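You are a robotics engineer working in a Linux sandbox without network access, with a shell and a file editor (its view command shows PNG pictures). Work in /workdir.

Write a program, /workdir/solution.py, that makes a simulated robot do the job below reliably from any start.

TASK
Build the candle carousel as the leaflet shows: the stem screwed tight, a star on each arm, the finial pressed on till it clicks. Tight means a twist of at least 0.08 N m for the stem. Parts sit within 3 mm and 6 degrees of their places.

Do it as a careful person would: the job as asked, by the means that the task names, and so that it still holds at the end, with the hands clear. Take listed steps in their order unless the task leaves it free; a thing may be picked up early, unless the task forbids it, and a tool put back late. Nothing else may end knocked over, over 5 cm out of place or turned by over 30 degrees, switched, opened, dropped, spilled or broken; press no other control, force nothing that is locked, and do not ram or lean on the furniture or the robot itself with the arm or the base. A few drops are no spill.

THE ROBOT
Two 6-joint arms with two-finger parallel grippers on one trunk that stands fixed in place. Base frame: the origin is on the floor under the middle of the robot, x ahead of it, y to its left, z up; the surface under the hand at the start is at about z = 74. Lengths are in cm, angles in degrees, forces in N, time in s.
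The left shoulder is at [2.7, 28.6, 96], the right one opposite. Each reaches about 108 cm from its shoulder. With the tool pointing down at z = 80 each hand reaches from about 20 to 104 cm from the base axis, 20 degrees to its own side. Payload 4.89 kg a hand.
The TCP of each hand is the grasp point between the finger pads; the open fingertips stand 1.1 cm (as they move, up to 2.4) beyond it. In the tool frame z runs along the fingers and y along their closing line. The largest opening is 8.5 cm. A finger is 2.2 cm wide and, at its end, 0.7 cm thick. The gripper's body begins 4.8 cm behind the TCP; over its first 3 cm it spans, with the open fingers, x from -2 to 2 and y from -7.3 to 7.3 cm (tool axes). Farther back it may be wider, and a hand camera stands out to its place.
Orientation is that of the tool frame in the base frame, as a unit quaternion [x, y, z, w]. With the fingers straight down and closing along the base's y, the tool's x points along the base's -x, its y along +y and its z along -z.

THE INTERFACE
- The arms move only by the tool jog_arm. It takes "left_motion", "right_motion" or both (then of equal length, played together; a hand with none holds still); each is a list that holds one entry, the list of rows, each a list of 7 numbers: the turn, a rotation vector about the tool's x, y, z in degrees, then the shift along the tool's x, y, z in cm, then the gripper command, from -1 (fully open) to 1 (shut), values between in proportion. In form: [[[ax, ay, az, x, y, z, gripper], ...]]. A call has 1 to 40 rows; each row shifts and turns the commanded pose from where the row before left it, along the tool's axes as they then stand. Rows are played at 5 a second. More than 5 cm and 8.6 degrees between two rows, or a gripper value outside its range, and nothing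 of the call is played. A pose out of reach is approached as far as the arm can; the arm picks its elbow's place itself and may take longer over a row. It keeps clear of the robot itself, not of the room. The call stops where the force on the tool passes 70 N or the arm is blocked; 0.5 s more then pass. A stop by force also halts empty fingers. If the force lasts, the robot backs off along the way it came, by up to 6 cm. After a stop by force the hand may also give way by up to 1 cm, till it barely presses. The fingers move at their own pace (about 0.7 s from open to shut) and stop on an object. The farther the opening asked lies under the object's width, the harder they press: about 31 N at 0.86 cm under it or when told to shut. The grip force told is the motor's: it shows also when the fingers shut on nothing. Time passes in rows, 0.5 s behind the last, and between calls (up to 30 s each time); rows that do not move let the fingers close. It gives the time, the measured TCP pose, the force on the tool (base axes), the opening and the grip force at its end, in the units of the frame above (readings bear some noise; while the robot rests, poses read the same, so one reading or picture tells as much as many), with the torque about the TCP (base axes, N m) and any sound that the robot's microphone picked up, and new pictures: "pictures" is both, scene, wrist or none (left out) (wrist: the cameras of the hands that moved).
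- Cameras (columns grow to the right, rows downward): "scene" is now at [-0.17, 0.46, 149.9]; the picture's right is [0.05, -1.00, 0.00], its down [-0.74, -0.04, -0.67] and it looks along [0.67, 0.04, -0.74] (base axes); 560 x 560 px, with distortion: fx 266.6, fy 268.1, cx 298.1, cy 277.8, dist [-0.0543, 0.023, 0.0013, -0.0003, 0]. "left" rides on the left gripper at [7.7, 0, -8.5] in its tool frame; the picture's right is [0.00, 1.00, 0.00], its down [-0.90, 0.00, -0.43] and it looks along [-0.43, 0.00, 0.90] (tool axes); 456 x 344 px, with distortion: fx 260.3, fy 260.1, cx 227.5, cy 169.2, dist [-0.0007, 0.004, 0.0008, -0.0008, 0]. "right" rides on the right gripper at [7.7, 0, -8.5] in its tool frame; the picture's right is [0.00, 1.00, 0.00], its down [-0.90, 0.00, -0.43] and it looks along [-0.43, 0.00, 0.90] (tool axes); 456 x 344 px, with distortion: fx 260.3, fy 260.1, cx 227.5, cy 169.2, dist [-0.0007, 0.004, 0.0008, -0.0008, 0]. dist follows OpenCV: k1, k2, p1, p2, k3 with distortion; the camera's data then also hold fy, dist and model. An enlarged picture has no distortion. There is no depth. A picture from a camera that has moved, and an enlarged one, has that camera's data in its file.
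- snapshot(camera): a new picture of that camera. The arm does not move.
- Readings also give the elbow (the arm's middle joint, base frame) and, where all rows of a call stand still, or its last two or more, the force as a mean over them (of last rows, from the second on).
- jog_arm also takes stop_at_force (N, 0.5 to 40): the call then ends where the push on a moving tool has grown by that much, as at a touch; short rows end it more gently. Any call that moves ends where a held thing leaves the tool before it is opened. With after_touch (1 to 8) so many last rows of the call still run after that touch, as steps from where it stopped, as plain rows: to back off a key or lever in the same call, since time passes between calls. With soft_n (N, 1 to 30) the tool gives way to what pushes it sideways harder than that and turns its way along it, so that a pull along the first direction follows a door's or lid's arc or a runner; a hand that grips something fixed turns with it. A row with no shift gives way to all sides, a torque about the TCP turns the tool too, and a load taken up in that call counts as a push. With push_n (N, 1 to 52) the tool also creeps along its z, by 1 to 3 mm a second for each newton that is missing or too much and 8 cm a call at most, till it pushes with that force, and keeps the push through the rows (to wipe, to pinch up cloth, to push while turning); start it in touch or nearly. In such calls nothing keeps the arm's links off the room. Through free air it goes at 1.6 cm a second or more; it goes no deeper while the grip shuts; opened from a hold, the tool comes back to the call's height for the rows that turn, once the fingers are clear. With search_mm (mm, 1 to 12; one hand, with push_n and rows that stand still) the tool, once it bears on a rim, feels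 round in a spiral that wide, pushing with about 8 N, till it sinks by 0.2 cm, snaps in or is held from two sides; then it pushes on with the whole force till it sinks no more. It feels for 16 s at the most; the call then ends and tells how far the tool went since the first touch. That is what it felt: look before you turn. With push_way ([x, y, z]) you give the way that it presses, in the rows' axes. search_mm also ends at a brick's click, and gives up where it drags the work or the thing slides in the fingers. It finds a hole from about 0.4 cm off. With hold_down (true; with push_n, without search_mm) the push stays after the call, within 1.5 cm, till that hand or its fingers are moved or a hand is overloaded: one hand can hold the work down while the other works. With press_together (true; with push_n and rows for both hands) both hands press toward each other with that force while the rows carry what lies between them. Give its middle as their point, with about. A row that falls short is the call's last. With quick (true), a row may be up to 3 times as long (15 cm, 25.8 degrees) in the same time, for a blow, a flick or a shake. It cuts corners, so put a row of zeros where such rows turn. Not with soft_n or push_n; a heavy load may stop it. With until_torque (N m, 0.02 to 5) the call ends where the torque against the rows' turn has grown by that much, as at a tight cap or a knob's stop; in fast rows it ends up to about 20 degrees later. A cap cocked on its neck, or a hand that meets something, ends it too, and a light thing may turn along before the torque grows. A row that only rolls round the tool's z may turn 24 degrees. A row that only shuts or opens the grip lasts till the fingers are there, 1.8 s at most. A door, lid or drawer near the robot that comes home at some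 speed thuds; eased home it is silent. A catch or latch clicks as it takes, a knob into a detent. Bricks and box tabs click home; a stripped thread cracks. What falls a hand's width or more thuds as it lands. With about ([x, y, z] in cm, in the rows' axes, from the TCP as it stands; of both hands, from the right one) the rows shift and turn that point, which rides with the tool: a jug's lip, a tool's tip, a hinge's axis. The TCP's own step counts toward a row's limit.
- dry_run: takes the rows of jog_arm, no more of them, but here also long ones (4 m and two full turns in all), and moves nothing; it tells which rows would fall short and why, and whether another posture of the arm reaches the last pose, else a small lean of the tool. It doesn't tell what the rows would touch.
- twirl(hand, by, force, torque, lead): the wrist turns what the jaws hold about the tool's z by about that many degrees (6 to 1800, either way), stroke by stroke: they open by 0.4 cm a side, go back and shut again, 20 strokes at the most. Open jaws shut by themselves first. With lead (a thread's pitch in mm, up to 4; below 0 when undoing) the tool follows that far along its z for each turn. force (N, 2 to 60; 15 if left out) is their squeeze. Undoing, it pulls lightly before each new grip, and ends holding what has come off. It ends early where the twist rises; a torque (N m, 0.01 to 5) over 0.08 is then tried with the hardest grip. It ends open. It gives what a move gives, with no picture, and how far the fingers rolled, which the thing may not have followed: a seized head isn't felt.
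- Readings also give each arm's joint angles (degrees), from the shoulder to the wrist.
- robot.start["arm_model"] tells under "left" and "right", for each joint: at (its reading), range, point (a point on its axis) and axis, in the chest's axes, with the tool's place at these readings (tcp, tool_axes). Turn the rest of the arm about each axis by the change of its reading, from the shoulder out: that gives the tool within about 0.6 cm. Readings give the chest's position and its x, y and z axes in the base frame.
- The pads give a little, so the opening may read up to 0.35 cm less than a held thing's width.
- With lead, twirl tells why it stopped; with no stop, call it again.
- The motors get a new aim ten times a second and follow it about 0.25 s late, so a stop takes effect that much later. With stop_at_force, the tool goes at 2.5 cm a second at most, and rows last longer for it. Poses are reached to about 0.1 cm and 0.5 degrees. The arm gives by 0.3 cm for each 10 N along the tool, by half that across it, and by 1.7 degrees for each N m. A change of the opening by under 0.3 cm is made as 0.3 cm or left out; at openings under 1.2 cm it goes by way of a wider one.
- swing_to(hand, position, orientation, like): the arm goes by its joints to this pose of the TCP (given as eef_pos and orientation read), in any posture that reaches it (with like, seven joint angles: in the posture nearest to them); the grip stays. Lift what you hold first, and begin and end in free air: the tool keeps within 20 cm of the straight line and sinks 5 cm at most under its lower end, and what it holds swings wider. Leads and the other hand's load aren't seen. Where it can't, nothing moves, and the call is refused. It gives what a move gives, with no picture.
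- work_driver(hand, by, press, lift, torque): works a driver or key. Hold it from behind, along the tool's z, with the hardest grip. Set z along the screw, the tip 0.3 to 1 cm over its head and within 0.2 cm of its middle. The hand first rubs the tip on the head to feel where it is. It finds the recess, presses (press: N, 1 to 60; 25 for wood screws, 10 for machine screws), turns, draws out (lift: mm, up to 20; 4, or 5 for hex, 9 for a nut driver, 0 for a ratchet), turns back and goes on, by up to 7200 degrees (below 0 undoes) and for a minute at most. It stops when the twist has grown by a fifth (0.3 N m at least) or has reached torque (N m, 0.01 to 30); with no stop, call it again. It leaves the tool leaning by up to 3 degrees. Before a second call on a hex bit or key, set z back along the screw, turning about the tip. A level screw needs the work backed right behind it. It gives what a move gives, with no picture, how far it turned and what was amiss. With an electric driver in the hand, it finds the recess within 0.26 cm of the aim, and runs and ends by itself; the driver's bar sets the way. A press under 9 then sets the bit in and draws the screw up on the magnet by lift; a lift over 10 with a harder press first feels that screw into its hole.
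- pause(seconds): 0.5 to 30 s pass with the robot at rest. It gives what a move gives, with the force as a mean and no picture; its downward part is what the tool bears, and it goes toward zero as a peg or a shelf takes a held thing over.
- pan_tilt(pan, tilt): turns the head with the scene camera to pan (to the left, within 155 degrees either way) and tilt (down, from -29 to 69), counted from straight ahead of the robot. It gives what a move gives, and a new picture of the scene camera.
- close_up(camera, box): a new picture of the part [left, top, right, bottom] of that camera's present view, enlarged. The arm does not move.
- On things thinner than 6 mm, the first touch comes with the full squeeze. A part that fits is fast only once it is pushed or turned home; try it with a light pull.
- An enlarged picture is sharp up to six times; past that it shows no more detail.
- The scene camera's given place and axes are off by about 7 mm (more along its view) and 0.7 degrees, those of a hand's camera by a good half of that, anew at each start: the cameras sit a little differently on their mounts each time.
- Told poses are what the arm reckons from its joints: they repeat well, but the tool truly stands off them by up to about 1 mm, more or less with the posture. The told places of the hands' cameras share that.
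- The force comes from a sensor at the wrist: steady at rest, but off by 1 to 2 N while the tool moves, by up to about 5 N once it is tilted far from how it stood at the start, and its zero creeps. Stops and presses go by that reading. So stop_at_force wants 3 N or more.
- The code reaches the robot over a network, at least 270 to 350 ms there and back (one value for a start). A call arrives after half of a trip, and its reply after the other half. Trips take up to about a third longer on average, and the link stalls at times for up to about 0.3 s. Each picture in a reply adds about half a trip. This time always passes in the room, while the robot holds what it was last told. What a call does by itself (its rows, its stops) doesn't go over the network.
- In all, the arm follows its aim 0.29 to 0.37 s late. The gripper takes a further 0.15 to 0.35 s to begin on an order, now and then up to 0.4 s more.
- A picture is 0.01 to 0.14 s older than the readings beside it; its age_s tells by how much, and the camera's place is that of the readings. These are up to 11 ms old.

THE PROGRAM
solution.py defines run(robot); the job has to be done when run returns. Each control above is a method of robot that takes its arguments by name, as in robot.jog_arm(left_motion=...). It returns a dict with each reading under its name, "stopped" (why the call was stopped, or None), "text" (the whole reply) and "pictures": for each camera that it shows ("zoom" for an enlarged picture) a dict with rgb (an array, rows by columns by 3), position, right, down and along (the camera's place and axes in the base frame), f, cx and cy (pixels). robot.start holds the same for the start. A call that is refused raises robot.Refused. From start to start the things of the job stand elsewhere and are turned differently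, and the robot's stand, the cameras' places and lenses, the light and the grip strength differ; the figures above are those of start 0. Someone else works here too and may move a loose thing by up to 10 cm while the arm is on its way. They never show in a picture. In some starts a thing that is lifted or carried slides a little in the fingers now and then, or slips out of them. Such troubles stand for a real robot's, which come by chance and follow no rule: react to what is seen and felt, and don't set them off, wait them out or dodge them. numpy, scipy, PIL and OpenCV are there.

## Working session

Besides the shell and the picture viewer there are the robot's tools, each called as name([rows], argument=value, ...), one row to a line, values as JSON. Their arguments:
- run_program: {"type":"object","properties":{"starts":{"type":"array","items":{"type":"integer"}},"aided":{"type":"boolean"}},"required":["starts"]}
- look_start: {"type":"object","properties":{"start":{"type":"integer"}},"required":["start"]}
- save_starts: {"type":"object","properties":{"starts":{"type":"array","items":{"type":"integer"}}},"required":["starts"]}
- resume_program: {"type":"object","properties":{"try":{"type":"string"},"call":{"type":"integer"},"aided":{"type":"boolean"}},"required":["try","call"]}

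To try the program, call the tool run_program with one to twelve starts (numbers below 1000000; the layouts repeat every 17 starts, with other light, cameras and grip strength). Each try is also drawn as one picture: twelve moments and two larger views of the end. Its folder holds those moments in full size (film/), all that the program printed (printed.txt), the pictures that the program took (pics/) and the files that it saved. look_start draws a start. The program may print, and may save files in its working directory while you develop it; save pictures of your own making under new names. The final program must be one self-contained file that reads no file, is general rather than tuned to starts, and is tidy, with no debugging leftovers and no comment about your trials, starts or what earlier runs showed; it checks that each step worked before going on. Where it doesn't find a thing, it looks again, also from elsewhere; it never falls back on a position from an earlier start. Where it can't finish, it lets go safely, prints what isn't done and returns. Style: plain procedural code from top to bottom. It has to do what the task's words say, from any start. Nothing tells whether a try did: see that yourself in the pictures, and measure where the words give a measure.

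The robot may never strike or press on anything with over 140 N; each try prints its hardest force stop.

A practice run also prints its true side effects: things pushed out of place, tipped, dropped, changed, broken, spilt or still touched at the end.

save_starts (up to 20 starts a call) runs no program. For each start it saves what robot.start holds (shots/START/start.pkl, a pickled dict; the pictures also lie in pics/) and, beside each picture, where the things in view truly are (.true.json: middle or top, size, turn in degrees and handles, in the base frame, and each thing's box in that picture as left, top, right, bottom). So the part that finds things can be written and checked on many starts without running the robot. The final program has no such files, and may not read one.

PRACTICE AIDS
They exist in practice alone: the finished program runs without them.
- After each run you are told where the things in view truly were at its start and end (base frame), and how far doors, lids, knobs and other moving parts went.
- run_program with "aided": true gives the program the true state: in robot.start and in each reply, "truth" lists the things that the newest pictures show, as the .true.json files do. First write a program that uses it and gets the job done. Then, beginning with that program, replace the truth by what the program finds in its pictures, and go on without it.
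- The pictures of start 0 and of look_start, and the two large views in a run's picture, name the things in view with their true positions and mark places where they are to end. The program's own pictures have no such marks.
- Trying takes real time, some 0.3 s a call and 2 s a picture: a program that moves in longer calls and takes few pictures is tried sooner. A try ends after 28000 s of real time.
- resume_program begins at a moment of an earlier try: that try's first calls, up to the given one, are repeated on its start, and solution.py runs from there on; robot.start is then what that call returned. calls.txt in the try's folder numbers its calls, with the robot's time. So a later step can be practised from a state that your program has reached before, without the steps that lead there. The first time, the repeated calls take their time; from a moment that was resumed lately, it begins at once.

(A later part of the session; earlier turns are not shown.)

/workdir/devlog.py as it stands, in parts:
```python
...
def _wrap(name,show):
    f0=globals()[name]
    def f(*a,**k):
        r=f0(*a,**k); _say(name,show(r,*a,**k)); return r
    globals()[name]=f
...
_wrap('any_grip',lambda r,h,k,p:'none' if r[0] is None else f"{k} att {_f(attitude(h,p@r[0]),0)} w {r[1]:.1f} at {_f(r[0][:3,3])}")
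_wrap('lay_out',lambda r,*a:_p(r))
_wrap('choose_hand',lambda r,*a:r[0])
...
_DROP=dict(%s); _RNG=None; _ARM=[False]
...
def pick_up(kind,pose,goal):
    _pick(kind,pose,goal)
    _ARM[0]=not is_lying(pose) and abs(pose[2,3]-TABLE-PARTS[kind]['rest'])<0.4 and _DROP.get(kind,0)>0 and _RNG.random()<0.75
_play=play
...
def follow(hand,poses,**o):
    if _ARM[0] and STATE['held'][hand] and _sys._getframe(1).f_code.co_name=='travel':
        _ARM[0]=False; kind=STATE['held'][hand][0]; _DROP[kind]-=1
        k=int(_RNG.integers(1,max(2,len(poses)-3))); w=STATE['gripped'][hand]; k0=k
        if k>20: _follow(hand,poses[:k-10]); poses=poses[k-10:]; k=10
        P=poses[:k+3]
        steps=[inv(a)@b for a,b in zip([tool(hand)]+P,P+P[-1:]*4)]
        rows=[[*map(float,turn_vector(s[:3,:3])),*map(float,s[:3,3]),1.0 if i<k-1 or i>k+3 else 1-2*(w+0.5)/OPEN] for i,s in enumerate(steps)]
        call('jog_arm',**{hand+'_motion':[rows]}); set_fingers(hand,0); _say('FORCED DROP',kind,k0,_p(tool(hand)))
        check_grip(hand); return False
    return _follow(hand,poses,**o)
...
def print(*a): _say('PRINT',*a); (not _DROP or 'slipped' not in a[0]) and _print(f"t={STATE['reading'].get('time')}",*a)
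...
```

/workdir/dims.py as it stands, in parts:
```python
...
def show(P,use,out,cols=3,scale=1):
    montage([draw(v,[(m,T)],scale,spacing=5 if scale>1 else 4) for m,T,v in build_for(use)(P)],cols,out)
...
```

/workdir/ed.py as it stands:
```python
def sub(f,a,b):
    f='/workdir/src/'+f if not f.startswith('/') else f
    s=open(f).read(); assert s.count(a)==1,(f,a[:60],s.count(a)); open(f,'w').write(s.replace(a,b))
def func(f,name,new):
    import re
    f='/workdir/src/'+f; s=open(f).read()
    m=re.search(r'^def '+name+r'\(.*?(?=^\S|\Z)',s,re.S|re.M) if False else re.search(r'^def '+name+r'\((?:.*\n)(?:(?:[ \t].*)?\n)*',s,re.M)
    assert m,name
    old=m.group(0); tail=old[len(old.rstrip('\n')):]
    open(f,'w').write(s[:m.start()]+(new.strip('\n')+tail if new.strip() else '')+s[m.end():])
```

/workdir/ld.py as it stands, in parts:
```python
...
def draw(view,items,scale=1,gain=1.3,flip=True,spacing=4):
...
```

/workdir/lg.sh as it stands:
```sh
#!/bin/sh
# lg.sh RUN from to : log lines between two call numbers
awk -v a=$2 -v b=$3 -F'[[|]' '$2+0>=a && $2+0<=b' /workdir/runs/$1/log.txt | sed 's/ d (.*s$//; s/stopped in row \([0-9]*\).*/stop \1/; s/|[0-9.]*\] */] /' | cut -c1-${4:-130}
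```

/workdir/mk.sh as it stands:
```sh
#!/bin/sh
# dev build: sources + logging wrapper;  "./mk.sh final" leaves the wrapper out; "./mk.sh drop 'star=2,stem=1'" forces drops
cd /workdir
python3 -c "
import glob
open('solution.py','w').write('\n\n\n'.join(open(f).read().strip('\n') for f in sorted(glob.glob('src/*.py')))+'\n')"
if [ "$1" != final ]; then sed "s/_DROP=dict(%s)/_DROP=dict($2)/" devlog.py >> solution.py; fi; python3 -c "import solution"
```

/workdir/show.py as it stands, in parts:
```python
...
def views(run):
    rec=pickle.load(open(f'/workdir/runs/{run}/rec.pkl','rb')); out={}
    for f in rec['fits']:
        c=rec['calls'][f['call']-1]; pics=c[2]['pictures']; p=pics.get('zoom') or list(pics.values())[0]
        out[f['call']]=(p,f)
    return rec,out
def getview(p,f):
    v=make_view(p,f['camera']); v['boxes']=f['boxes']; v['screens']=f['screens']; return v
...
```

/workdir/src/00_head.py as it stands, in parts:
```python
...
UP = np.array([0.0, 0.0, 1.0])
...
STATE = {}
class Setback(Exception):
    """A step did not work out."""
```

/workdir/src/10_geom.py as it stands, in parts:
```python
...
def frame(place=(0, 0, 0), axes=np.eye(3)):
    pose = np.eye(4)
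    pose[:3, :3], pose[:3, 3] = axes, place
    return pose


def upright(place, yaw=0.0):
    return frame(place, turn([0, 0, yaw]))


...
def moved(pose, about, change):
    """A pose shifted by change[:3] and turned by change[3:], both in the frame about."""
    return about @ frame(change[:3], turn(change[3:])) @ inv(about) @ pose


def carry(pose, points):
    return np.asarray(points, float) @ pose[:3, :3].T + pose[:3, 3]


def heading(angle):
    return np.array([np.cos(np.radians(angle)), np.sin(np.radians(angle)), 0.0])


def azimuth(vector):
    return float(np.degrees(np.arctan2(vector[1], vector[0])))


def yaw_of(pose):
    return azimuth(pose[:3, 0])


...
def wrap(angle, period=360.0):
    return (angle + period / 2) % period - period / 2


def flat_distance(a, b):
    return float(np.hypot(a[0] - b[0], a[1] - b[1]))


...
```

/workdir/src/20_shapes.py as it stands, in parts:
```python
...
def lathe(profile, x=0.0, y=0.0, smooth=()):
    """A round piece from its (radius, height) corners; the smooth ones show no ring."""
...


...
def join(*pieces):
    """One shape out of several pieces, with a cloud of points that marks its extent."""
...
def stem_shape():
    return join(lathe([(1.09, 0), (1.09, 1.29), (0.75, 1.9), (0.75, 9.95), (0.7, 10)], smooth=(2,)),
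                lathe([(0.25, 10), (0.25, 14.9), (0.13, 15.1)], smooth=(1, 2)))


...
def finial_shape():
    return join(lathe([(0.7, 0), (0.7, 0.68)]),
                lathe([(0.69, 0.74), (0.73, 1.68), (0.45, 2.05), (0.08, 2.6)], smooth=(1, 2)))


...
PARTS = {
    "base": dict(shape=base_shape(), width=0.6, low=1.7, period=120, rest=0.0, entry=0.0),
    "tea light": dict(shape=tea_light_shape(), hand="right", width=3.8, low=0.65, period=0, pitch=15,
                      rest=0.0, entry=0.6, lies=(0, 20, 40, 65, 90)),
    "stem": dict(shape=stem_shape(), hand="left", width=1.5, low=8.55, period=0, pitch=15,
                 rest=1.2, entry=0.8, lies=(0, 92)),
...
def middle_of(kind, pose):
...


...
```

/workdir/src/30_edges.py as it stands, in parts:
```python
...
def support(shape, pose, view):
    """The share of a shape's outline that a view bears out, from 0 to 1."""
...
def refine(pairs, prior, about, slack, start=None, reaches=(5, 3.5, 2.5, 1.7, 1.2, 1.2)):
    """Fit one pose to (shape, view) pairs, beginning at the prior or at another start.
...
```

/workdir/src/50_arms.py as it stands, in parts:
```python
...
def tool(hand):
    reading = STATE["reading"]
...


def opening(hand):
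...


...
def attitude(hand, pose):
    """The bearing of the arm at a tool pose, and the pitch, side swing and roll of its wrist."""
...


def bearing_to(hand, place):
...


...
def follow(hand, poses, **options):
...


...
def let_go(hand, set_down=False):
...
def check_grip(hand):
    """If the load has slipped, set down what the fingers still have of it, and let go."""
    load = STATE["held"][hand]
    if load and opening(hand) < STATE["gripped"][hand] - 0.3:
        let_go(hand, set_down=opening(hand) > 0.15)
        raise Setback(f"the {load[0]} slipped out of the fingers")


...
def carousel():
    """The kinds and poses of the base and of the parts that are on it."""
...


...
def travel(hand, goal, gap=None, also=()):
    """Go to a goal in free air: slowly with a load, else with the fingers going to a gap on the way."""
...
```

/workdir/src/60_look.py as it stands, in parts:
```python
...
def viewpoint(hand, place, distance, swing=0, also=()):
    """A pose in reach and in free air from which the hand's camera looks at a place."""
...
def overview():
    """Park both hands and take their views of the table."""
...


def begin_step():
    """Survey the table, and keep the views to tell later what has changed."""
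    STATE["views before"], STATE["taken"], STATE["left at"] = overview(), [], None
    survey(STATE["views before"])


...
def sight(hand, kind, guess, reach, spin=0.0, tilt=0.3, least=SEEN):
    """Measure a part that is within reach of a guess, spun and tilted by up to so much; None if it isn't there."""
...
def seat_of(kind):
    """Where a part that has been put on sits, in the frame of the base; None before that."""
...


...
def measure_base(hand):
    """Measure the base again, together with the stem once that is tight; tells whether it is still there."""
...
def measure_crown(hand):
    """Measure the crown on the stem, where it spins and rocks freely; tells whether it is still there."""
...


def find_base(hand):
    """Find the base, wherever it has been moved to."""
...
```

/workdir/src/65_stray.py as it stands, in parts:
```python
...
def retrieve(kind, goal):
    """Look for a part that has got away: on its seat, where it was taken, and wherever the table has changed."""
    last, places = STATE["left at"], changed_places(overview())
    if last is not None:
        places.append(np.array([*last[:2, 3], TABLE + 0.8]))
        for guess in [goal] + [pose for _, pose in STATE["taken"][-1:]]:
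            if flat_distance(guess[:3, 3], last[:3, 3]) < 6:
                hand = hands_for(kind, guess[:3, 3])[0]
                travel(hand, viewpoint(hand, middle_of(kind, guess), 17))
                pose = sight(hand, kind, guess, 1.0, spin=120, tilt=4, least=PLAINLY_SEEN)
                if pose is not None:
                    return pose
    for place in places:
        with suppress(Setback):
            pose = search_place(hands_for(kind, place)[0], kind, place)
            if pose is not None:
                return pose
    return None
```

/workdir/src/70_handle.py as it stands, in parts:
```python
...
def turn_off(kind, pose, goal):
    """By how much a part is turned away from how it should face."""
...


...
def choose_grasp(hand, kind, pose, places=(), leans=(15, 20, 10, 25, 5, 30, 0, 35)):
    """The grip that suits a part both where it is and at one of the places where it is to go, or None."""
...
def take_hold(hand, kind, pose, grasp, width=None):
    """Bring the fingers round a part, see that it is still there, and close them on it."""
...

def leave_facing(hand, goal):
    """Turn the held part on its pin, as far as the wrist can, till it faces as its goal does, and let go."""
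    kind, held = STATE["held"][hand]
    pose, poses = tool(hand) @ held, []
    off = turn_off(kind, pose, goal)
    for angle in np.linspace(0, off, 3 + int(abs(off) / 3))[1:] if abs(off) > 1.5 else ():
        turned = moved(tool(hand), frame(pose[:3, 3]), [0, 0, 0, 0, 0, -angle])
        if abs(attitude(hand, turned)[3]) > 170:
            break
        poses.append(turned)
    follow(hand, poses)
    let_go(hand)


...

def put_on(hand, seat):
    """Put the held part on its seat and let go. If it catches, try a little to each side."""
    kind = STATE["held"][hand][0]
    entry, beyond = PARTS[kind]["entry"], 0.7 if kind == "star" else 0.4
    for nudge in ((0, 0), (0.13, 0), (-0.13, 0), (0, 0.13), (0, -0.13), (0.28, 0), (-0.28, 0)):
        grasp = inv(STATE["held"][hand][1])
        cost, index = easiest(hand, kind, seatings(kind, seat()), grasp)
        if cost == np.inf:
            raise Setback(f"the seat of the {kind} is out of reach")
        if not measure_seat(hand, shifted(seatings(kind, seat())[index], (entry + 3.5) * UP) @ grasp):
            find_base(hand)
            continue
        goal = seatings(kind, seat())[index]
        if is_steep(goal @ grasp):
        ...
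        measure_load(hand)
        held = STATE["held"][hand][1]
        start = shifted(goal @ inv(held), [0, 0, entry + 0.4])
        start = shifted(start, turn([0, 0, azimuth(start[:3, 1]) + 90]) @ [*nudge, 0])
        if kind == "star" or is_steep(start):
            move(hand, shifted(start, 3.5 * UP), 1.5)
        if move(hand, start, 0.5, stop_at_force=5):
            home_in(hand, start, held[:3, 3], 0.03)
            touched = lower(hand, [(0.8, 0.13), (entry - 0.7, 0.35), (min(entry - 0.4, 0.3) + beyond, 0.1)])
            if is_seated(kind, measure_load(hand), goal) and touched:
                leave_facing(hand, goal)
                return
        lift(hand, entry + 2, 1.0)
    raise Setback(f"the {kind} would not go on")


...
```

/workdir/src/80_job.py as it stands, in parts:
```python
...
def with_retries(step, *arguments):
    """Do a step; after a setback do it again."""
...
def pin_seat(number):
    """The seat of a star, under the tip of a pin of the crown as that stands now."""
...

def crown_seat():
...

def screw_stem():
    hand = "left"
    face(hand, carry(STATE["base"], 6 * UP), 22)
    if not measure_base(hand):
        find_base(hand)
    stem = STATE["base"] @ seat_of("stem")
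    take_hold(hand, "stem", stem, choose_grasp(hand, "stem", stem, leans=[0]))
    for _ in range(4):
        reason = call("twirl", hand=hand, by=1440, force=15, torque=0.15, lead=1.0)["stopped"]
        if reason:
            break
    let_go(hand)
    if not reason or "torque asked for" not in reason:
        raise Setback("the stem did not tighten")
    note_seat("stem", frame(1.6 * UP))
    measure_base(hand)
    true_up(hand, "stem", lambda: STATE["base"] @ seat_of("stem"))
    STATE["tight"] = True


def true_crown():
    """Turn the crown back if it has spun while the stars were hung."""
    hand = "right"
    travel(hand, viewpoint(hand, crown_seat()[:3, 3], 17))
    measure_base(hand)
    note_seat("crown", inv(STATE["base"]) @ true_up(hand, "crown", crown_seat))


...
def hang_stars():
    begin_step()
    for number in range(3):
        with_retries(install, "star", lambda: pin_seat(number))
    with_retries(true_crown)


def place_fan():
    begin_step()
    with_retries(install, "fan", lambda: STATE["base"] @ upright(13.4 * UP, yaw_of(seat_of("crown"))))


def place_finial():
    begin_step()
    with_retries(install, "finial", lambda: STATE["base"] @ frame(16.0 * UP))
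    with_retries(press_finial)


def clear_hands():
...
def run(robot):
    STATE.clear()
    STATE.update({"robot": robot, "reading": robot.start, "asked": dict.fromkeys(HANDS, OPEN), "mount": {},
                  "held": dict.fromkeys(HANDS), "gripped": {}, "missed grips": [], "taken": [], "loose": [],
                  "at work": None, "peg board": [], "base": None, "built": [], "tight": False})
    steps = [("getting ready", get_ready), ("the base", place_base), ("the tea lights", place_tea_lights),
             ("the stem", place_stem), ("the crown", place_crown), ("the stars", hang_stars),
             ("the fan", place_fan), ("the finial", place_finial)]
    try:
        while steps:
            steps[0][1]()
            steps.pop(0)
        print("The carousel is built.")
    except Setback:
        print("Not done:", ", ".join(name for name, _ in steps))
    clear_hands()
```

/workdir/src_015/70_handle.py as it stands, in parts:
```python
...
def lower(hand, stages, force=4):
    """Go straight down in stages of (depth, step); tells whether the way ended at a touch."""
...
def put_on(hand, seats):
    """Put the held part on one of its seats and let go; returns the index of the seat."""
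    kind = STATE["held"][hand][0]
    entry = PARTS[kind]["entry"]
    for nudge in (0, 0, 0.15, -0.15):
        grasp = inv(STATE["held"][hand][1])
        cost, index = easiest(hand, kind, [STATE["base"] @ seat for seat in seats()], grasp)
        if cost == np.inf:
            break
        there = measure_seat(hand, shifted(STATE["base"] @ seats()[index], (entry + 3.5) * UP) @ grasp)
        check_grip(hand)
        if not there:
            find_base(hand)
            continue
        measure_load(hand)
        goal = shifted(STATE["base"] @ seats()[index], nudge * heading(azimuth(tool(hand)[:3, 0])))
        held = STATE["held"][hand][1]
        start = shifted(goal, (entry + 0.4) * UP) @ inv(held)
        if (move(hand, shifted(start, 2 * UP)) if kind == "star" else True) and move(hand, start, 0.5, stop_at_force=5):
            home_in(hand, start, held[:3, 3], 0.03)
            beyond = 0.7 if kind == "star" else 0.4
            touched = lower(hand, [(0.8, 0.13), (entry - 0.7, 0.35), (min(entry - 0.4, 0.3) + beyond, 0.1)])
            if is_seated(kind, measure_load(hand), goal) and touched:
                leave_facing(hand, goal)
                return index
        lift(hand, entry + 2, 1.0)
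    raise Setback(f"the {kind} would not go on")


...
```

```bash
cd /workdir && cat show.py | head -30; cat > t_fb2.py <<'E'
from show import *
import glob
kind='finial'; D=[]
for d in sorted(glob.glob('runs/019_start*')):
    rec,V=views(d[5:]); n=0
    for k,(p,f) in V.items():
        if f['kind']!=kind: continue
        T=[t for t in rec['calls'][k-1][2].get('truth',[]) if t['name']=='finial']
        if T and n<5: D.append((f['by'],n,getview(p,f),f,T[0])); n+=1
def model(r0=0.7,h0=0.68,r1=0.69,h1=0.74,r2=0.73,h2=1.68,r3=0.45,h3=2.05,r4=0.08,h4=2.6):
    return join(lathe([(r0, 0), (r0, h0)]),lathe([(r1,h1), (r2,h2), (r3,h3), (r4,h4)], smooth=(1, 2)))
def test(**k):
    m=model(**k); E={}
    for by,n,v,f,t in D:
        pose=refine([(m,v)],f['pose'],frame(carry(f['pose'],(0,0,1.3))),[2,2,0.15,0.3,0.3,0],reaches=(3,2,1.5,1.2,1.2))
        e=carry(pose,(0,0,1.3))-t['centre']; fw=heading(azimuth(f['boxes'][0][0][:3,1])-90)
        E.setdefault(min(n,3),[]).append([e@fw,e@np.cross(UP,fw),e[2],support(m,pose,v)])
    print(k,' | '.join(f"{np.mean(E[n],axis=0)} sd {np.std(E[n],axis=0)[0]:.2f}" for n in (1,2)))
if __name__=='__main__':
    test()
    for key,val in dict(r0=0.7,h0=0.68,r1=0.69,h1=0.74,r2=0.73,h2=1.68,r3=0.45,h3=2.05,r4=0.08,h4=2.6).items():
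        for d in (-1,1): test(**{key:round(val+d*(0.015 if key[0]=='r' else 0.04),3)})
    ims=[draw(v,[(model(),f['pose'])],spacing=9) for by,n,v,f,t in D if n in(1,2)][:6]
    cv2.imwrite('v/show.png',np.vstack([np.hstack(ims[:3]),np.hstack(ims[3:])]))
E
python3 t_fb2.py
```

```text
"""dev: python3 show.py RUN call call ... -> v/show.png : the pictures of these fits with the fitted outline"""
from ld import *
def views(run):
    rec=pickle.load(open(f'/workdir/runs/{run}/rec.pkl','rb')); out={}
    for f in rec['fits']:
        c=rec['calls'][f['call']-1]; pics=c[2]['pictures']; p=pics.get('zoom') or list(pics.values())[0]
        out[f['call']]=(p,f)
    return rec,out
def getview(p,f):
    v=make_view(p,f['camera']); v['boxes']=f['boxes']; v['screens']=f['screens']; return v
if __name__=='__main__':
    rec,V=views(sys.argv[1]); ims=[]
    for a in sys.argv[2:]:
        raw=a.endswith('r'); k=int(a.rstrip('r'))
        if k in V:
            p,f=V[k]; v=getview(p,f)
            im=draw(v,[] if raw else [(PARTS[f['kind']]['shape'],f['pose'])],spacing=5)
            cv2.putText(im,f"{k} {f['kind']} {f['score']:.2f}",(4,16),0,0.55,(0,255,255),1)
        else:
            pics=rec['calls'][k-1][2]['pictures']; p=pics.get('zoom') or list(pics.values())[0]
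            im=cv2.convertScaleAbs(p['rgb'][::-1,::-1,::-1],alpha=1.3); cv2.putText(im,f"{k}",(4,16),0,0.55,(0,255,255),1)
        ims.append(im)
    montage(ims,min(3,len(ims)),'/workdir/v/show.png',344)
{} [ 0.15 -0.   -0.1   0.62] sd 0.06 | [ 0.12  0.02 -0.03  0.52] sd 0.04
{'r0': 0.685} [ 0.11 -0.   -0.07  0.6 ] sd 0.06 | [ 0.07  0.02 -0.01  0.52] sd 0.04
{'r0': 0.715} [ 0.2  -0.   -0.12  0.61] sd 0.06 | [ 0.16  0.02 -0.06  0.49] sd 0.04
{'h0': 0.64} [ 0.16 -0.   -0.1   0.56] sd 0.06 | [ 0.13  0.02 -0.04  0.48] sd 0.05
{'h0': 0.72} [ 0.16 -0.   -0.1   0.56] sd 0.06 | [ 0.13  0.02 -0.04  0.5 ] sd 0.04
{'r1': 0.675} [ 0.13 -0.   -0.08  0.61] sd 0.05 | [ 0.1   0.02 -0.02  0.51] sd 0.04
{'r1': 0.705} [ 0.16 -0.   -0.1   0.59] sd 0.06 | [ 0.13  0.02 -0.04  0.52] sd 0.04
{'h1': 0.7} [ 0.15 -0.   -0.09  0.58] sd 0.06 | [ 0.13  0.02 -0.04  0.5 ] sd 0.04
{'h1': 0.78} [ 0.15 -0.   -0.09  0.57] sd 0.06 | [ 0.12  0.02 -0.04  0.48] sd 0.04
{'r2': 0.715} [ 0.13 -0.   -0.08  0.61] sd 0.06 | [ 0.12  0.02 -0.04  0.52] sd 0.05
{'r2': 0.745} [ 0.17 -0.   -0.11  0.61] sd 0.06 | [ 0.12  0.02 -0.04  0.52] sd 0.04
{'h2': 1.64} [ 0.12 -0.   -0.07  0.61] sd 0.06 | [ 0.12  0.02 -0.03  0.51] sd 0.05
{'h2': 1.72} [ 0.16 -0.   -0.1   0.61] sd 0.06 | [ 0.14  0.02 -0.05  0.52] sd 0.04
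{'r3': 0.435} [ 0.12 -0.   -0.07  0.62] sd 0.06 | [ 0.1   0.02 -0.02  0.5 ] sd 0.04
{'r3': 0.465} [ 0.17 -0.   -0.11  0.61] sd 0.06 | [ 0.15  0.02 -0.06  0.54] sd 0.04
{'h3': 2.01} [ 0.1  -0.   -0.05  0.61] sd 0.06 | [ 0.1   0.02 -0.02  0.48] sd 0.06
{'h3': 2.09} [ 0.18 -0.   -0.12  0.6 ] sd 0.07 | [ 0.18  0.02 -0.09  0.54] sd 0.04
{'r4': 0.065} [ 0.14 -0.   -0.09  0.61] sd 0.06 | [ 0.09  0.02 -0.01  0.53] sd 0.03
{'r4': 0.095} [ 0.17 -0.   -0.11  0.62] sd 0.06 | [ 0.16  0.02 -0.07  0.51] sd 0.05
{'h4': 2.56} [ 0.13 -0.   -0.08  0.61] sd 0.06 | [0.07 0.02 0.01 0.53] sd 0.03
{'h4': 2.64} [ 0.16 -0.   -0.11  0.6 ] sd 0.06 | [ 0.14  0.02 -0.05  0.5 ] sd 0.05
```

View /workdir/v/show.png

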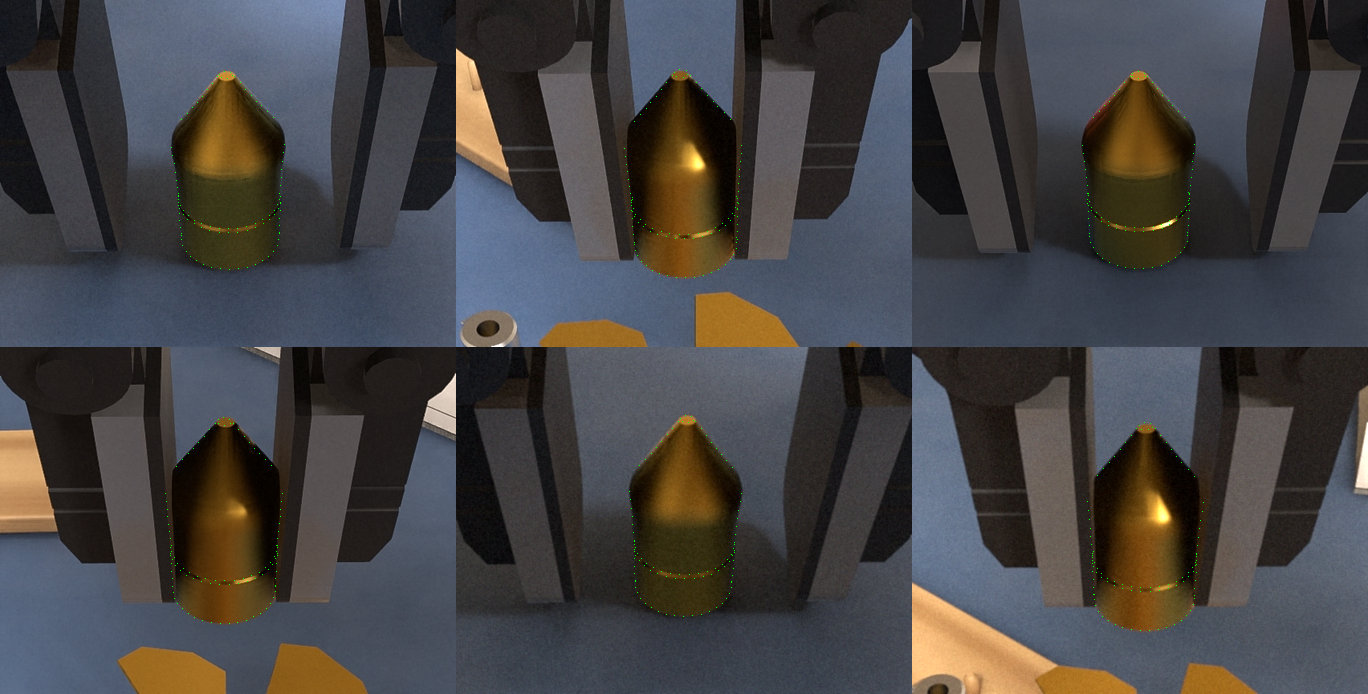

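```bash
cd /workdir && cat > t_fb3.py <<'E'
from t_fb2 import *
test(r0=0.692,h0=0.672,r1=0.682,h1=0.73,r2=0.721,h2=1.66,r3=0.445,h3=2.025,r4=0.075,h4=2.57)
test(r0=0.69,h0=0.67,r1=0.68,h1=0.73,r2=0.72,h2=1.66,r3=0.445,h3=2.03,r4=0.075,h4=2.58)
test(r0=0.69,h0=0.67,r1=0.68,h1=0.73,r2=0.72,h2=1.66,r3=0.45,h3=2.02,r4=0.07,h4=2.57)
E
python3 t_fb3.py; for k in "tea light" stem fan; do echo $k; python3 t_fb.py "$k" 019 | head -6 | cut -c1-120; done
```

```text
{'r0': 0.692, 'h0': 0.672, 'r1': 0.682, 'h1': 0.73, 'r2': 0.721, 'h2': 1.66, 'r3': 0.445, 'h3': 2.025, 'r4': 0.075, 'h4': 2.57} [ 0.03 -0.    0.01  0.62] sd 0.06 | [0.01 0.02 0.06 0.52] sd 0.04
{'r0': 0.69, 'h0': 0.67, 'r1': 0.68, 'h1': 0.73, 'r2': 0.72, 'h2': 1.66, 'r3': 0.445, 'h3': 2.03, 'r4': 0.075, 'h4': 2.58} [ 0.04 -0.   -0.    0.62] sd 0.06 | [0.01 0.02 0.06 0.52] sd 0.04
{'r0': 0.69, 'h0': 0.67, 'r1': 0.68, 'h1': 0.73, 'r2': 0.72, 'h2': 1.66, 'r3': 0.45, 'h3': 2.02, 'r4': 0.07, 'h4': 2.57} [ 0.03 -0.    0.01  0.61] sd 0.06 | [-0.01  0.02  0.08  0.53] sd 0.04
tea light
start19 s+0.05/-0.00/+0.11 s+0.04/-0.04/+0.13 m+0.00/+0.05/+0.11 m+0.08/-0.02/+0.06 s+0.05/-0.01/+0.15 s+0.05/+0.05/+0.1
start20 s+0.06/+0.01/+0.12 s+0.03/+0.05/+0.22 m+0.10/+0.04/+0.08 m+0.11/+0.05/+0.07 s+0.09/+0.03/+0.22 s+0.09/+0.03/+0.1
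start21 s-0.01/+0.06/+0.04 s-0.03/+0.06/+0.04 m+0.04/+0.03/-0.07 m+0.07/+0.05/-0.01 s+0.03/+0.06/+0.06 s-0.01/+0.02/+0.0
start22 s+0.03/+0.04/+0.08 s+0.04/+0.04/+0.10 m-0.02/-0.02/+0.10 m+0.10/-0.00/-0.04 s+0.04/+0.01/+0.08 s+0.05/-0.06/+0.0
start23 s+0.05/-0.01/+0.11 s+0.06/-0.03/+0.11 m+0.04/+0.07/+0.06 m+0.05/+0.01/-0.01 s-0.01/+0.02/+0.08 s+0.11/+0.01/+0.1
start24 s+0.03/-0.05/+0.12 s+0.01/-0.06/+0.17 m+0.01/-0.03/+0.10 m+0.06/-0.07/+0.03 s+0.03/-0.05/+0.14 s+0.04/-0.07/+0.1
stem
start19 s-0.10/+0.06/+0.00 s+0.03/+0.07/-0.05 m+0.08/+0.03/-0.15 m+0.03/+0.03/-0.11 m+0.05/+0.03/-0.18 m+0.01/+0.03/-0.1
start20 s+0.06/-0.04/-0.01 s+0.15/-0.02/-0.03 m+0.28/-0.01/-0.24 m+0.14/-0.01/-0.15 m+0.25/-0.00/-0.24 m+0.14/-0.01/-0.1
start21 s-0.03/+0.03/-0.00 s+0.09/+0.04/-0.10 m+0.17/+0.03/-0.23 m+0.06/+0.03/-0.13 m+0.19/+0.03/-0.26 m+0.13/+0.03/-0.2
start22 s+0.03/-0.02/-0.05 s+0.13/-0.05/-0.09 m+0.46/-0.01/-0.37 m+0.17/-0.01/-0.15 m+0.38/-0.03/-0.39 m+0.14/-0.03/-0.2
start23 s-0.09/+0.07/-0.01 s+0.06/+0.03/-0.04 m+0.27/+0.03/-0.34 m+0.10/+0.04/-0.19 m+0.25/+0.06/-0.30 m+0.12/+0.07/-0.1
start24 s-0.03/-0.08/-0.04 s+0.21/-0.06/-0.13 m+0.46/+0.02/-0.39 m+0.21/+0.02/-0.20 m+0.48/-0.05/-0.44 m+0.24/-0.04/-0.2
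fan
start19 s+0.00/+0.00/+0.01 s-0.01/+0.01/-0.00 m-0.02/+0.02/+0.06 m-0.04/+0.07/+0.03 s-0.03/+0.10/+0.03
start20 s+0.04/-0.03/+0.11 s+0.04/+0.00/+0.12 m+0.00/+0.01/+0.12 m+0.00/-0.04/+0.12 s-0.01/-0.03/+0.12
start21 s-0.01/+0.03/-0.03 s-0.01/+0.02/+0.02 m-0.01/-0.01/+0.00 m-0.04/-0.04/+0.02 s-0.05/-0.04/+0.06
start22 s+0.06/+0.01/+0.03 s+0.10/+0.02/+0.06 m+0.04/-0.05/+0.05 m+0.05/+0.00/+0.06 s+0.04/+0.04/+0.09
start23 s-0.08/+0.11/+0.09 s-0.01/+0.13/+0.09 m-0.01/+0.08/+0.10 m-0.00/+0.11/+0.08 s-0.02/+0.12/+0.12
start24 s-0.03/-0.01/+0.03 s-0.03/+0.00/+0.04 m-0.03/-0.00/+0.09 m+0.02/-0.01/+0.08 s+0.03/+0.01/+0.07
```

```bash
cd /workdir && python3 - <<'E'
from ed import *
sub('20_shapes.py','''    return join(lathe([(0.7, 0), (0.7, 0.68)]),
                lathe([(0.69, 0.74), (0.73, 1.68), (0.45, 2.05), (0.08, 2.6)], smooth=(1, 2)))''','''    return join(lathe([(0.69, 0), (0.69, 0.67)]),
                lathe([(0.68, 0.73), (0.72, 1.66), (0.445, 2.03), (0.075, 2.58)], smooth=(1, 2)))''')
E
cat > t_sb.py <<'E'
from show import *
import glob
D=[]
for d in sorted(glob.glob('runs/019_start*')):
    rec,V=views(d[5:]); n=0
    for k,(p,f) in V.items():
        if f['kind']!='stem': continue
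        T=[t for t in rec['calls'][k-1][2].get('truth',[]) if t['name']=='stem']
        if T and n<3: D.append((f['by'],n,getview(p,f),f,T[0])); n+=1
def model(a=1.09,b=0.75,c=0.7,d=0.25,e=0.13,h=10,top=15.1):
    return join(lathe([(a, 0), (a, 1.29), (b, 1.9), (b, h-0.05), (c, h)], smooth=(2,)),lathe([(d, h), (d, top-0.2), (e, top)], smooth=(1, 2)))
def test(**k):
    m=model(**k); E={}
    for by,n,v,f,t in D:
        pose=refine([(m,v)],f['pose'],frame(carry(f['pose'],(0,0,9))),[2,2,0.5,0.3,0.3,0] if n<2 else [2,2,0.5,3,3,0],reaches=(3,2,1.5,1.2,1.2))
        e=carry(pose,(0,0,7.55))-t['centre']; fw=heading(azimuth(f['boxes'][0][0][:3,1])-90)
        E.setdefault(n,[]).append([e@fw,e@np.cross(UP,fw),e[2],support(m,pose,v)])
    print(k,' | '.join(f"{np.mean(E[n],axis=0)} sd {np.std(E[n],axis=0)[0]:.2f}" for n in (0,1,2)))
test()
test(b=0.74); test(b=0.735,c=0.685); test(d=0.24); test(a=1.075); test(a=1.08,b=0.74,c=0.69,d=0.245)
E
python3 t_sb.py
```

```text
{} [ 0.03 -0.01 -0.1   0.7 ] sd 0.05 | [ 0.14 -0.01 -0.11  0.75] sd 0.05 | [ 0.3   0.01 -0.29  0.68] sd 0.11
{'b': 0.74} [-0.02 -0.01  0.    0.71] sd 0.05 | [ 0.1  -0.01 -0.07  0.75] sd 0.05 | [ 0.2   0.01 -0.21  0.68] sd 0.09
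{'b': 0.735, 'c': 0.685} [-0.06 -0.01  0.09  0.7 ] sd 0.05 | [ 0.07 -0.01 -0.03  0.75] sd 0.05 | [ 0.14  0.01 -0.16  0.67] sd 0.11
{'d': 0.24} [ 0.02 -0.01 -0.08  0.69] sd 0.05 | [ 0.13 -0.01 -0.1   0.75] sd 0.05 | [ 0.24  0.01 -0.24  0.68] sd 0.10
{'a': 1.075} [ 0.   -0.01 -0.05  0.69] sd 0.05 | [ 0.12 -0.01 -0.09  0.74] sd 0.05 | [ 0.3   0.01 -0.29  0.67] sd 0.11
{'a': 1.08, 'b': 0.74, 'c': 0.69, 'd': 0.245} [-0.06 -0.01  0.08  0.7 ] sd 0.05 | [ 0.07 -0.01 -0.05  0.75] sd 0.05 | [ 0.16  0.01 -0.18  0.68] sd 0.11
```

```bash
cd /workdir && python3 - <<'E'
from ed import *
sub('20_shapes.py','''    return join(lathe([(1.09, 0), (1.09, 1.29), (0.75, 1.9), (0.75, 9.95), (0.7, 10)], smooth=(2,)),
                lathe([(0.25, 10), (0.25, 14.9), (0.13, 15.1)], smooth=(1, 2)))''','''    return join(lathe([(1.09, 0), (1.09, 1.29), (0.738, 1.9), (0.738, 9.95), (0.69, 10)], smooth=(2,)),
                lathe([(0.245, 10), (0.245, 14.9), (0.13, 15.1)], smooth=(1, 2)))''')
f='70_handle.py'
sub(f,'''def put_on(hand, seat):''','''def slide_on(hand, goal):
    """Lower the held part, a little harder if it binds on the way; tells whether that ended at a touch."""
    kind, held = STATE["held"][hand]
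    entry, beyond = PARTS[kind]["entry"], 0.7 if kind == "star" else 0.4
    touched = lower(hand, [(0.8, 0.13), (entry - 0.7, 0.35), (min(entry - 0.4, 0.3) + beyond, 0.1)])
    for force in (6, 9):
        height = (tool(hand) @ held)[2, 3] - goal[2, 3]
        if 0.25 < height < entry - 0.7:
            touched = lower(hand, [(height - 0.3, 0.25), (0.3 + beyond, 0.1)], force)
    return touched


def put_on(hand, seat):''')
sub(f,'''    entry, beyond = PARTS[kind]["entry"], 0.7 if kind == "star" else 0.4
    for nudge in ((0, 0), (0.13, 0), (-0.13, 0), (0, 0.13), (0, -0.13), (0.28, 0), (-0.28, 0)):
''','''    entry = PARTS[kind]["entry"]
    for nudge in ((0, 0), (-0.1, 0), (0.1, 0), (0, 0.1), (0, -0.1), (0, 0), (-0.24, 0), (0.24, 0)):
''')
sub(f,'''            touched = lower(hand, [(0.8, 0.13), (entry - 0.7, 0.35), (min(entry - 0.4, 0.3) + beyond, 0.1)])
            if is_seated''','''            touched = slide_on(hand, goal)
            if is_seated''')
E
grep -n "slipped" runs/019_start26/log.txt runs/019_start28/log.txt | cut -c1-100; ./lg.sh 019_start26 126 160 150 | grep -v home_in; echo; ./lg.sh 019_start28 196 240 150 | grep -v home_in
```

```text
runs/019_start26/log.txt:107:[130|336.2] PRINT Setback: the crown slipped out of the fingers.
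runs/019_start26/log.txt:124:[147|375.9] PRINT Setback: the crown slipped out of the fingers.
runs/019_start28/log.txt:130:[181|475.2] PRINT Setback: the star slipped out of the fingers.
runs/019_start28/log.txt:147:[200|532.7] PRINT Setback: the star slipped out of the fingers.
[126] set_fingers 0.0 -> 1.48 F(-1.4 1.0 1.4)
[128] jog_arm l (82.19 10.61 80.82) F (-0.8 0.8 0.8) gap 0.0 stop 12
[129] set_fingers 2.5 -> 2.48 F(-0.6 0.5 0.7)
[130] PRINT Setback: the crown slipped out of the fingers.
[134] changed_places (84.4 12.4) (87.2 8.8) (79.6 11.6) (85.6 16.8)
[136] recognise crown 0.61 (84.63 12.67 73.87) yaw 69.0 tilt 0.1
[136] recognise crown 0.57 (84.64 12.67 73.84) yaw 69.0 tilt 0.1
[138] search_place crown 0.62 (84.62 12.74 73.93) yaw 69.1 tilt 0.2
[140] search_place crown 0.64 (84.64 12.73 73.92) yaw 69.2 tilt 0.1
[140] search_place crown 0.62 (84.62 12.74 73.93) yaw 69.1 tilt 0.2
[140] search_place crown 0.64 (84.64 12.73 73.92) yaw 69.2 tilt 0.1
[140] search_place (84.64 12.73 73.91) yaw 69.2 tilt 0.3 left
[140] is_seated crown False d (13.36 14.61 -11.61) tilt 0.3 dyaw 9.3
[140] choose_grasp crown att (-12 -15 2 6) lean 15
[140] choose_hand left
[143] sight crown 0.62 (84.60 12.71 73.95) yaw 69.3 tilt 0.2
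[144] set_fingers 0.0 -> 1.48 F(-0.7 0.7 0.6)
[145] jog_arm l (84.27 12.73 78.81) F (-0.6 1.2 -0.6) gap 0.0 stop 4
[146] set_fingers 2.5 -> 2.48 F(-0.6 1.0 -0.4)
[147] PRINT Setback: the crown slipped out of the fingers.
[151] changed_places (78.0 10.0) (85.2 19.6)
[153] sight crown 0.64 (84.58 12.78 73.91) yaw 77.8 tilt 0.1
[153] is_seated crown False d (13.31 14.65 -11.61) tilt 0.1 dyaw 17.9
[153] choose_grasp crown att (-11 -15 -0 -1) lean 15
[153] choose_hand left
[156] sight crown 0.62 (84.62 12.80 73.95) yaw 77.8 tilt 0.0
[157] set_fingers 0.0 -> 1.48 F(-0.6 1.1 0.3)
[160] sight base 0.55 (71.32 -1.88 73.90) yaw 0.1 tilt 0.1

[196] set_fingers 0.0 -> 1.16 F(-0.4 0.3 2.5)
[198] jog_arm r (75.92 -19.00 84.25) F (-0.4 -0.1 0.7) gap 0.0 stop 25
[199] set_fingers 2.2 -> 2.19 F(-0.2 -0.1 0.7)
[200] PRINT Setback: the star slipped out of the fingers.
[205] changed_places (82.0 -20.0) (78.8 -23.2)
[207] recognise star 0.62 (80.30 -21.54 74.51) yaw -11.1 tilt 77.5
[207] recognise star 0.52 (80.32 -21.54 74.49) yaw -11.4 tilt 77.6
[209] search_place star 0.59 (80.29 -21.55 74.53) yaw -13.0 tilt 77.8
[211] search_place star 0.65 (80.29 -21.51 74.55) yaw -12.8 tilt 77.8
[211] search_place star 0.59 (80.29 -21.55 74.53) yaw -13.0 tilt 77.8
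[211] search_place star 0.65 (80.29 -21.51 74.55) yaw -12.8 tilt 77.8
[211] search_place (80.26 -21.53 74.59) yaw -12.6 tilt 77.6 right
[211] is_seated star False d (9.00 -25.96 -11.30) tilt 77.6 dyaw -103.5
[211] choose_grasp star att (-1 -15 17 49) lean -55
[211] choose_hand right
[214] sight star 0.64 (80.25 -21.57 74.59) yaw -12.9 tilt 77.7
[215] set_fingers 0.0 -> 1.16 F(-0.5 0.2 1.5)
[219] sight crown 0.54 (71.36 -1.89 85.54) yaw 90.8 tilt 0.2
[219] MAKE WAY left
[223] measure_load star 0.46 (71.22 4.46 92.42) yaw 90.1 tilt 0.8
[223] measure_load star 0.46 (71.21 4.48 92.51) yaw 90.1 tilt 0.8
[230] jog_arm r (70.66 5.87 88.18) F (-0.3 -0.7 3.3) gap 1.16 stop 17
[231] measure_load star 0.49 (71.31 4.40 85.67) yaw 91.0 tilt 0.3
[231] measure_load star 0.47 (71.29 4.42 85.77) yaw 90.9 tilt 0.1
[231] is_seated star True d (0.02 -0.09 -0.12) tilt 0.1 dyaw 0.1
[232] set_fingers 2.2 -> 2.16 F(-0.4 -0.5 1.8)
[235] sight crown 0.56 (71.35 -2.05 85.61) yaw 90.5 tilt 3.6
[236] sight star 0.54 (71.17 4.34 85.83) yaw 91.0 tilt 4.9
[236] is_seated star True d (-0.11 -0.10 -0.06) tilt 4.9 dyaw 0.5
[236] choose_grasp star att (-2 -15 1 4) lean 15
[238] sight star 0.53 (93.78 -31.41 80.34) yaw -178.2 tilt 0.1
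[238] is_seated star False d (27.96 -26.21 -5.54) tilt 0.1 dyaw -28.7
[238] choose_grasp star att (-1 -15 -2 -7) lean 15
[238] choose_hand right
```

```bash
cd /workdir && cat > t_nat.py <<'E'
import re,glob
for f in sorted(glob.glob('runs/*/log.txt')):
    L=open(f).read().split('\n')
    for i,l in enumerate(L):
        if 'slipped out' not in l: continue
        prev=L[max(0,i-5):i]
        if any('FORCED' in p for p in prev): continue
        j=[p for p in prev if 'jog_arm' in p and 'gap 0' in p]
        g=[p for p in L[:i] if re.search(r'set_fingers 0.0 -> [1-9]',p)]
        t=lambda s: float(s.split('|')[1].split(']')[0])
        try: print(f.split('/')[1],l.split('the ')[1][:6],f"dt {t(j[0])-t(g[-1]):.0f}",re.search(r'\([^)]*\)',j[0]).group(0),re.search(r'row \d+',j[0]).group(0))
        except Exception: print(f.split('/')[1],l.split('the ')[1][:6],'?')
E
python3 t_nat.py; ls runs | sed 's/_start.*//' | uniq -c | tr '\n' ' '
```

```text
015_start11 star s dt 6 (78.52 -15.76 93.91) row 17
015_start6 star s dt 6 (80.74 -7.30 95.75) row 14
015_start9 stem s dt 2 (95.04 11.05 88.63) row 5
016_start6 stem s dt 4 (76.09 3.07 89.83) row 6
018_start4 tea li dt 52 (66.59 0.76 82.78) row 2
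018_start4 fan sl dt 2 (85.41 32.74 81.58) row 6
018_start4 finial dt 8 (76.22 -15.95 83.68) row 28
018_start7 crown  dt 2 (91.64 23.63 80.92) row 6
018_start8 star s dt 2 (95.46 -36.62 85.73) row 6
019_start26 crown  dt 6 (82.19 10.61 80.82) row 12
019_start26 crown  dt 2 (84.27 12.73 78.81) row 4
019_start28 star s dt 13 (83.74 -18.38 85.61) row 36
019_start28 star s dt 9 (75.92 -19.00 84.25) row 25
      1 002       1 003       1 004       1 005       1 006       1 007       1 008       1 009       1 010       1 011       1 012      12 013       2 014      12 015       3 016       4 017      10 018      12 019 
```

```bash
cd /workdir && python3 - <<'E'
from ed import *
f='70_handle.py'
func(f,'leave_facing','''
def turn_back(hand, place, off):
    """Undo a turn of the held part about the upright through a place, as far as the wrist can, and let go."""
    poses = []
    for angle in np.linspace(0, off, 3 + int(abs(off) / 3))[1:] if abs(off) > 1.5 else ():
        turned = moved(tool(hand), frame(place), [0, 0, 0, 0, 0, -angle])
        if abs(attitude(hand, turned)[3]) > 170:
            break
        poses.append(turned)
    follow(hand, poses)
    let_go(hand)


def leave_facing(hand, goal):
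    """Turn the held part on its pin till it faces as its goal does, and let go."""
    kind, held = STATE["held"][hand]
    pose = tool(hand) @ held
    turn_back(hand, pose[:3, 3], turn_off(kind, pose, goal))
''')
sub('65_stray.py','''                travel(hand, viewpoint(hand, middle_of(kind, guess), 17))
                pose = sight(hand, kind, guess, 1.0, spin=120,''','''                swing = wrap(yaw_of(guess) + 180 - bearing_to(hand, guess[:3, 3])) if kind == "star" else 0
                travel(hand, viewpoint(hand, middle_of(kind, guess), 17, np.clip(swing, -120, 120)))
                pose = sight(hand, kind, guess, 1.0, spin=180,''')
sub('50_arms.py','''        let_go(hand, set_down=opening(hand) > 0.15)
''','''        let_go(hand, set_down=opening(hand) > 0.15)
        STATE["falls"].append(STATE["left at"][:3, 3])
''')
sub('60_look.py','''    STATE["views before"], STATE["taken"], STATE["left at"] = overview(), [], None
''','''    STATE.update({"views before": overview(), "taken": [], "falls": [], "left at": None})
''')
f='80_job.py'
func(f,'true_crown','''
def crown_turn(hand):
    """Look at the crown; returns by how much it has spun from its place."""
    travel(hand, viewpoint(hand, crown_seat()[:3, 3], 17))
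    if not measure_base(hand):
        find_base(hand)
    if not measure_crown(hand):
        raise Setback("the crown is not on the stem")
    return turn_off("crown", STATE["base"] @ seat_of("crown"), crown_seat())


def true_crown():
    """If the crown has spun, turn it back by the nearest star."""
    hand = "right"
    for _ in range(4):
        off = crown_turn(hand)
        if abs(off) < 3:
            return
        star = min((pose for kind, pose in carousel() if kind == "star"), key=lambda pose: pose[0, 3])
        take_hold(hand, "star", star, choose_grasp(hand, "star", star))
        turn_back(hand, STATE["base"][:3, 3], off)
    raise Setback("the crown would not stay turned as it should")


def refit(kind, seat):
    """See to the oldest part of a kind on the carousel anew, wherever it may be now."""
    del STATE["built"][[name for name, _ in STATE["built"]].index(kind)]
    STATE["left at"] = seat()
    with_retries(install, kind, seat)


def go_over():
    """If a part fell by the carousel during this step, put right what it may have knocked."""
    if any(flat_distance(place, STATE["base"][:3, 3]) < 12 for place in STATE["falls"]):
        with_retries(crown_turn, "right")
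        for number in range(3):
            refit("star", lambda: pin_seat(number))
        with_retries(true_crown)
        if seat_of("fan") is not None:
            refit("fan", fan_seat)
''')
sub(f,'''def screw_stem():''','''def fan_seat():
    return STATE["base"] @ upright(13.4 * UP, yaw_of(seat_of("crown")))


def screw_stem():''')
sub(f,'''    with_retries(install, "fan", lambda: STATE["base"] @ upright(13.4 * UP, yaw_of(seat_of("crown"))))
''','''    with_retries(install, "fan", fan_seat)
    go_over()
''')
sub(f,'''    with_retries(press_finial)
''','''    with_retries(press_finial)
    go_over()
''')
sub(f,'''    with_retries(true_crown)


def place_fan''','''    go_over()
    with_retries(true_crown)


def place_fan''')
sub(f,'"taken": [], "loose": [],','"taken": [], "falls": [], "loose": [],')
E
grep -h "is_seated crown True" runs/019_*/log.txt | awk '{print $NF}' | tr '\n' ' '; grep -n "def true_up" -A22 src/70_handle.py | head -5
```

```text
-0.1 -0.0 0.1 0.2 0.0 -0.1 0.1 0.2 0.8 0.2 0.2 -0.2 -3.8 -0.7 -1.6 0.2 -0.0 0.7 -0.0 0.1 0.3 -0.1 -0.1 -2.7 -0.0 -0.1 -1.2 -0.3 -0.6 -1.9 -0.2 -0.1 -0.3 -0.2 -0.1 0.4 271:def true_up(hand, kind, seat):
272-    """See that a part sits on its seat and turn it there if it faces wrong; returns its pose."""
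273-    facing = STATE["left at"] if kind == "star" else seat()
274-    for attempt in range(6):
275-        face(hand, middle_of(kind, seat()))
```

```bash
cd /workdir && python3 - <<'E'
from ed import *
sub('/workdir/devlog.py',"k=int(_RNG.integers(1,max(2,len(poses)-3))); w=","k=int(_RNG.integers(1,max(2,len(poses)-3)))\n        if _RNG.random()<_DROP.get('near',0): k=max(1,len(poses)-int(_RNG.integers(1,9)))\n        w=")
sub('/workdir/devlog.py',"_DROP.get(kind,0)>0 and _RNG.random()<0.75","_DROP.get(kind,0)>0 and _RNG.random()<(0.5 if kind in('star','tea light') else 1)")
sub('/workdir/devlog.py',"_wrap('lay_out',","_wrap('crown_turn',lambda r,h:f'{r:.1f}')\n_wrap('refit',lambda r,k,s:k)\n_wrap('lay_out',")
E
./mk.sh drop "near=0.85,star=1,fan=1,finial=1"
```

```text
(no output)
```

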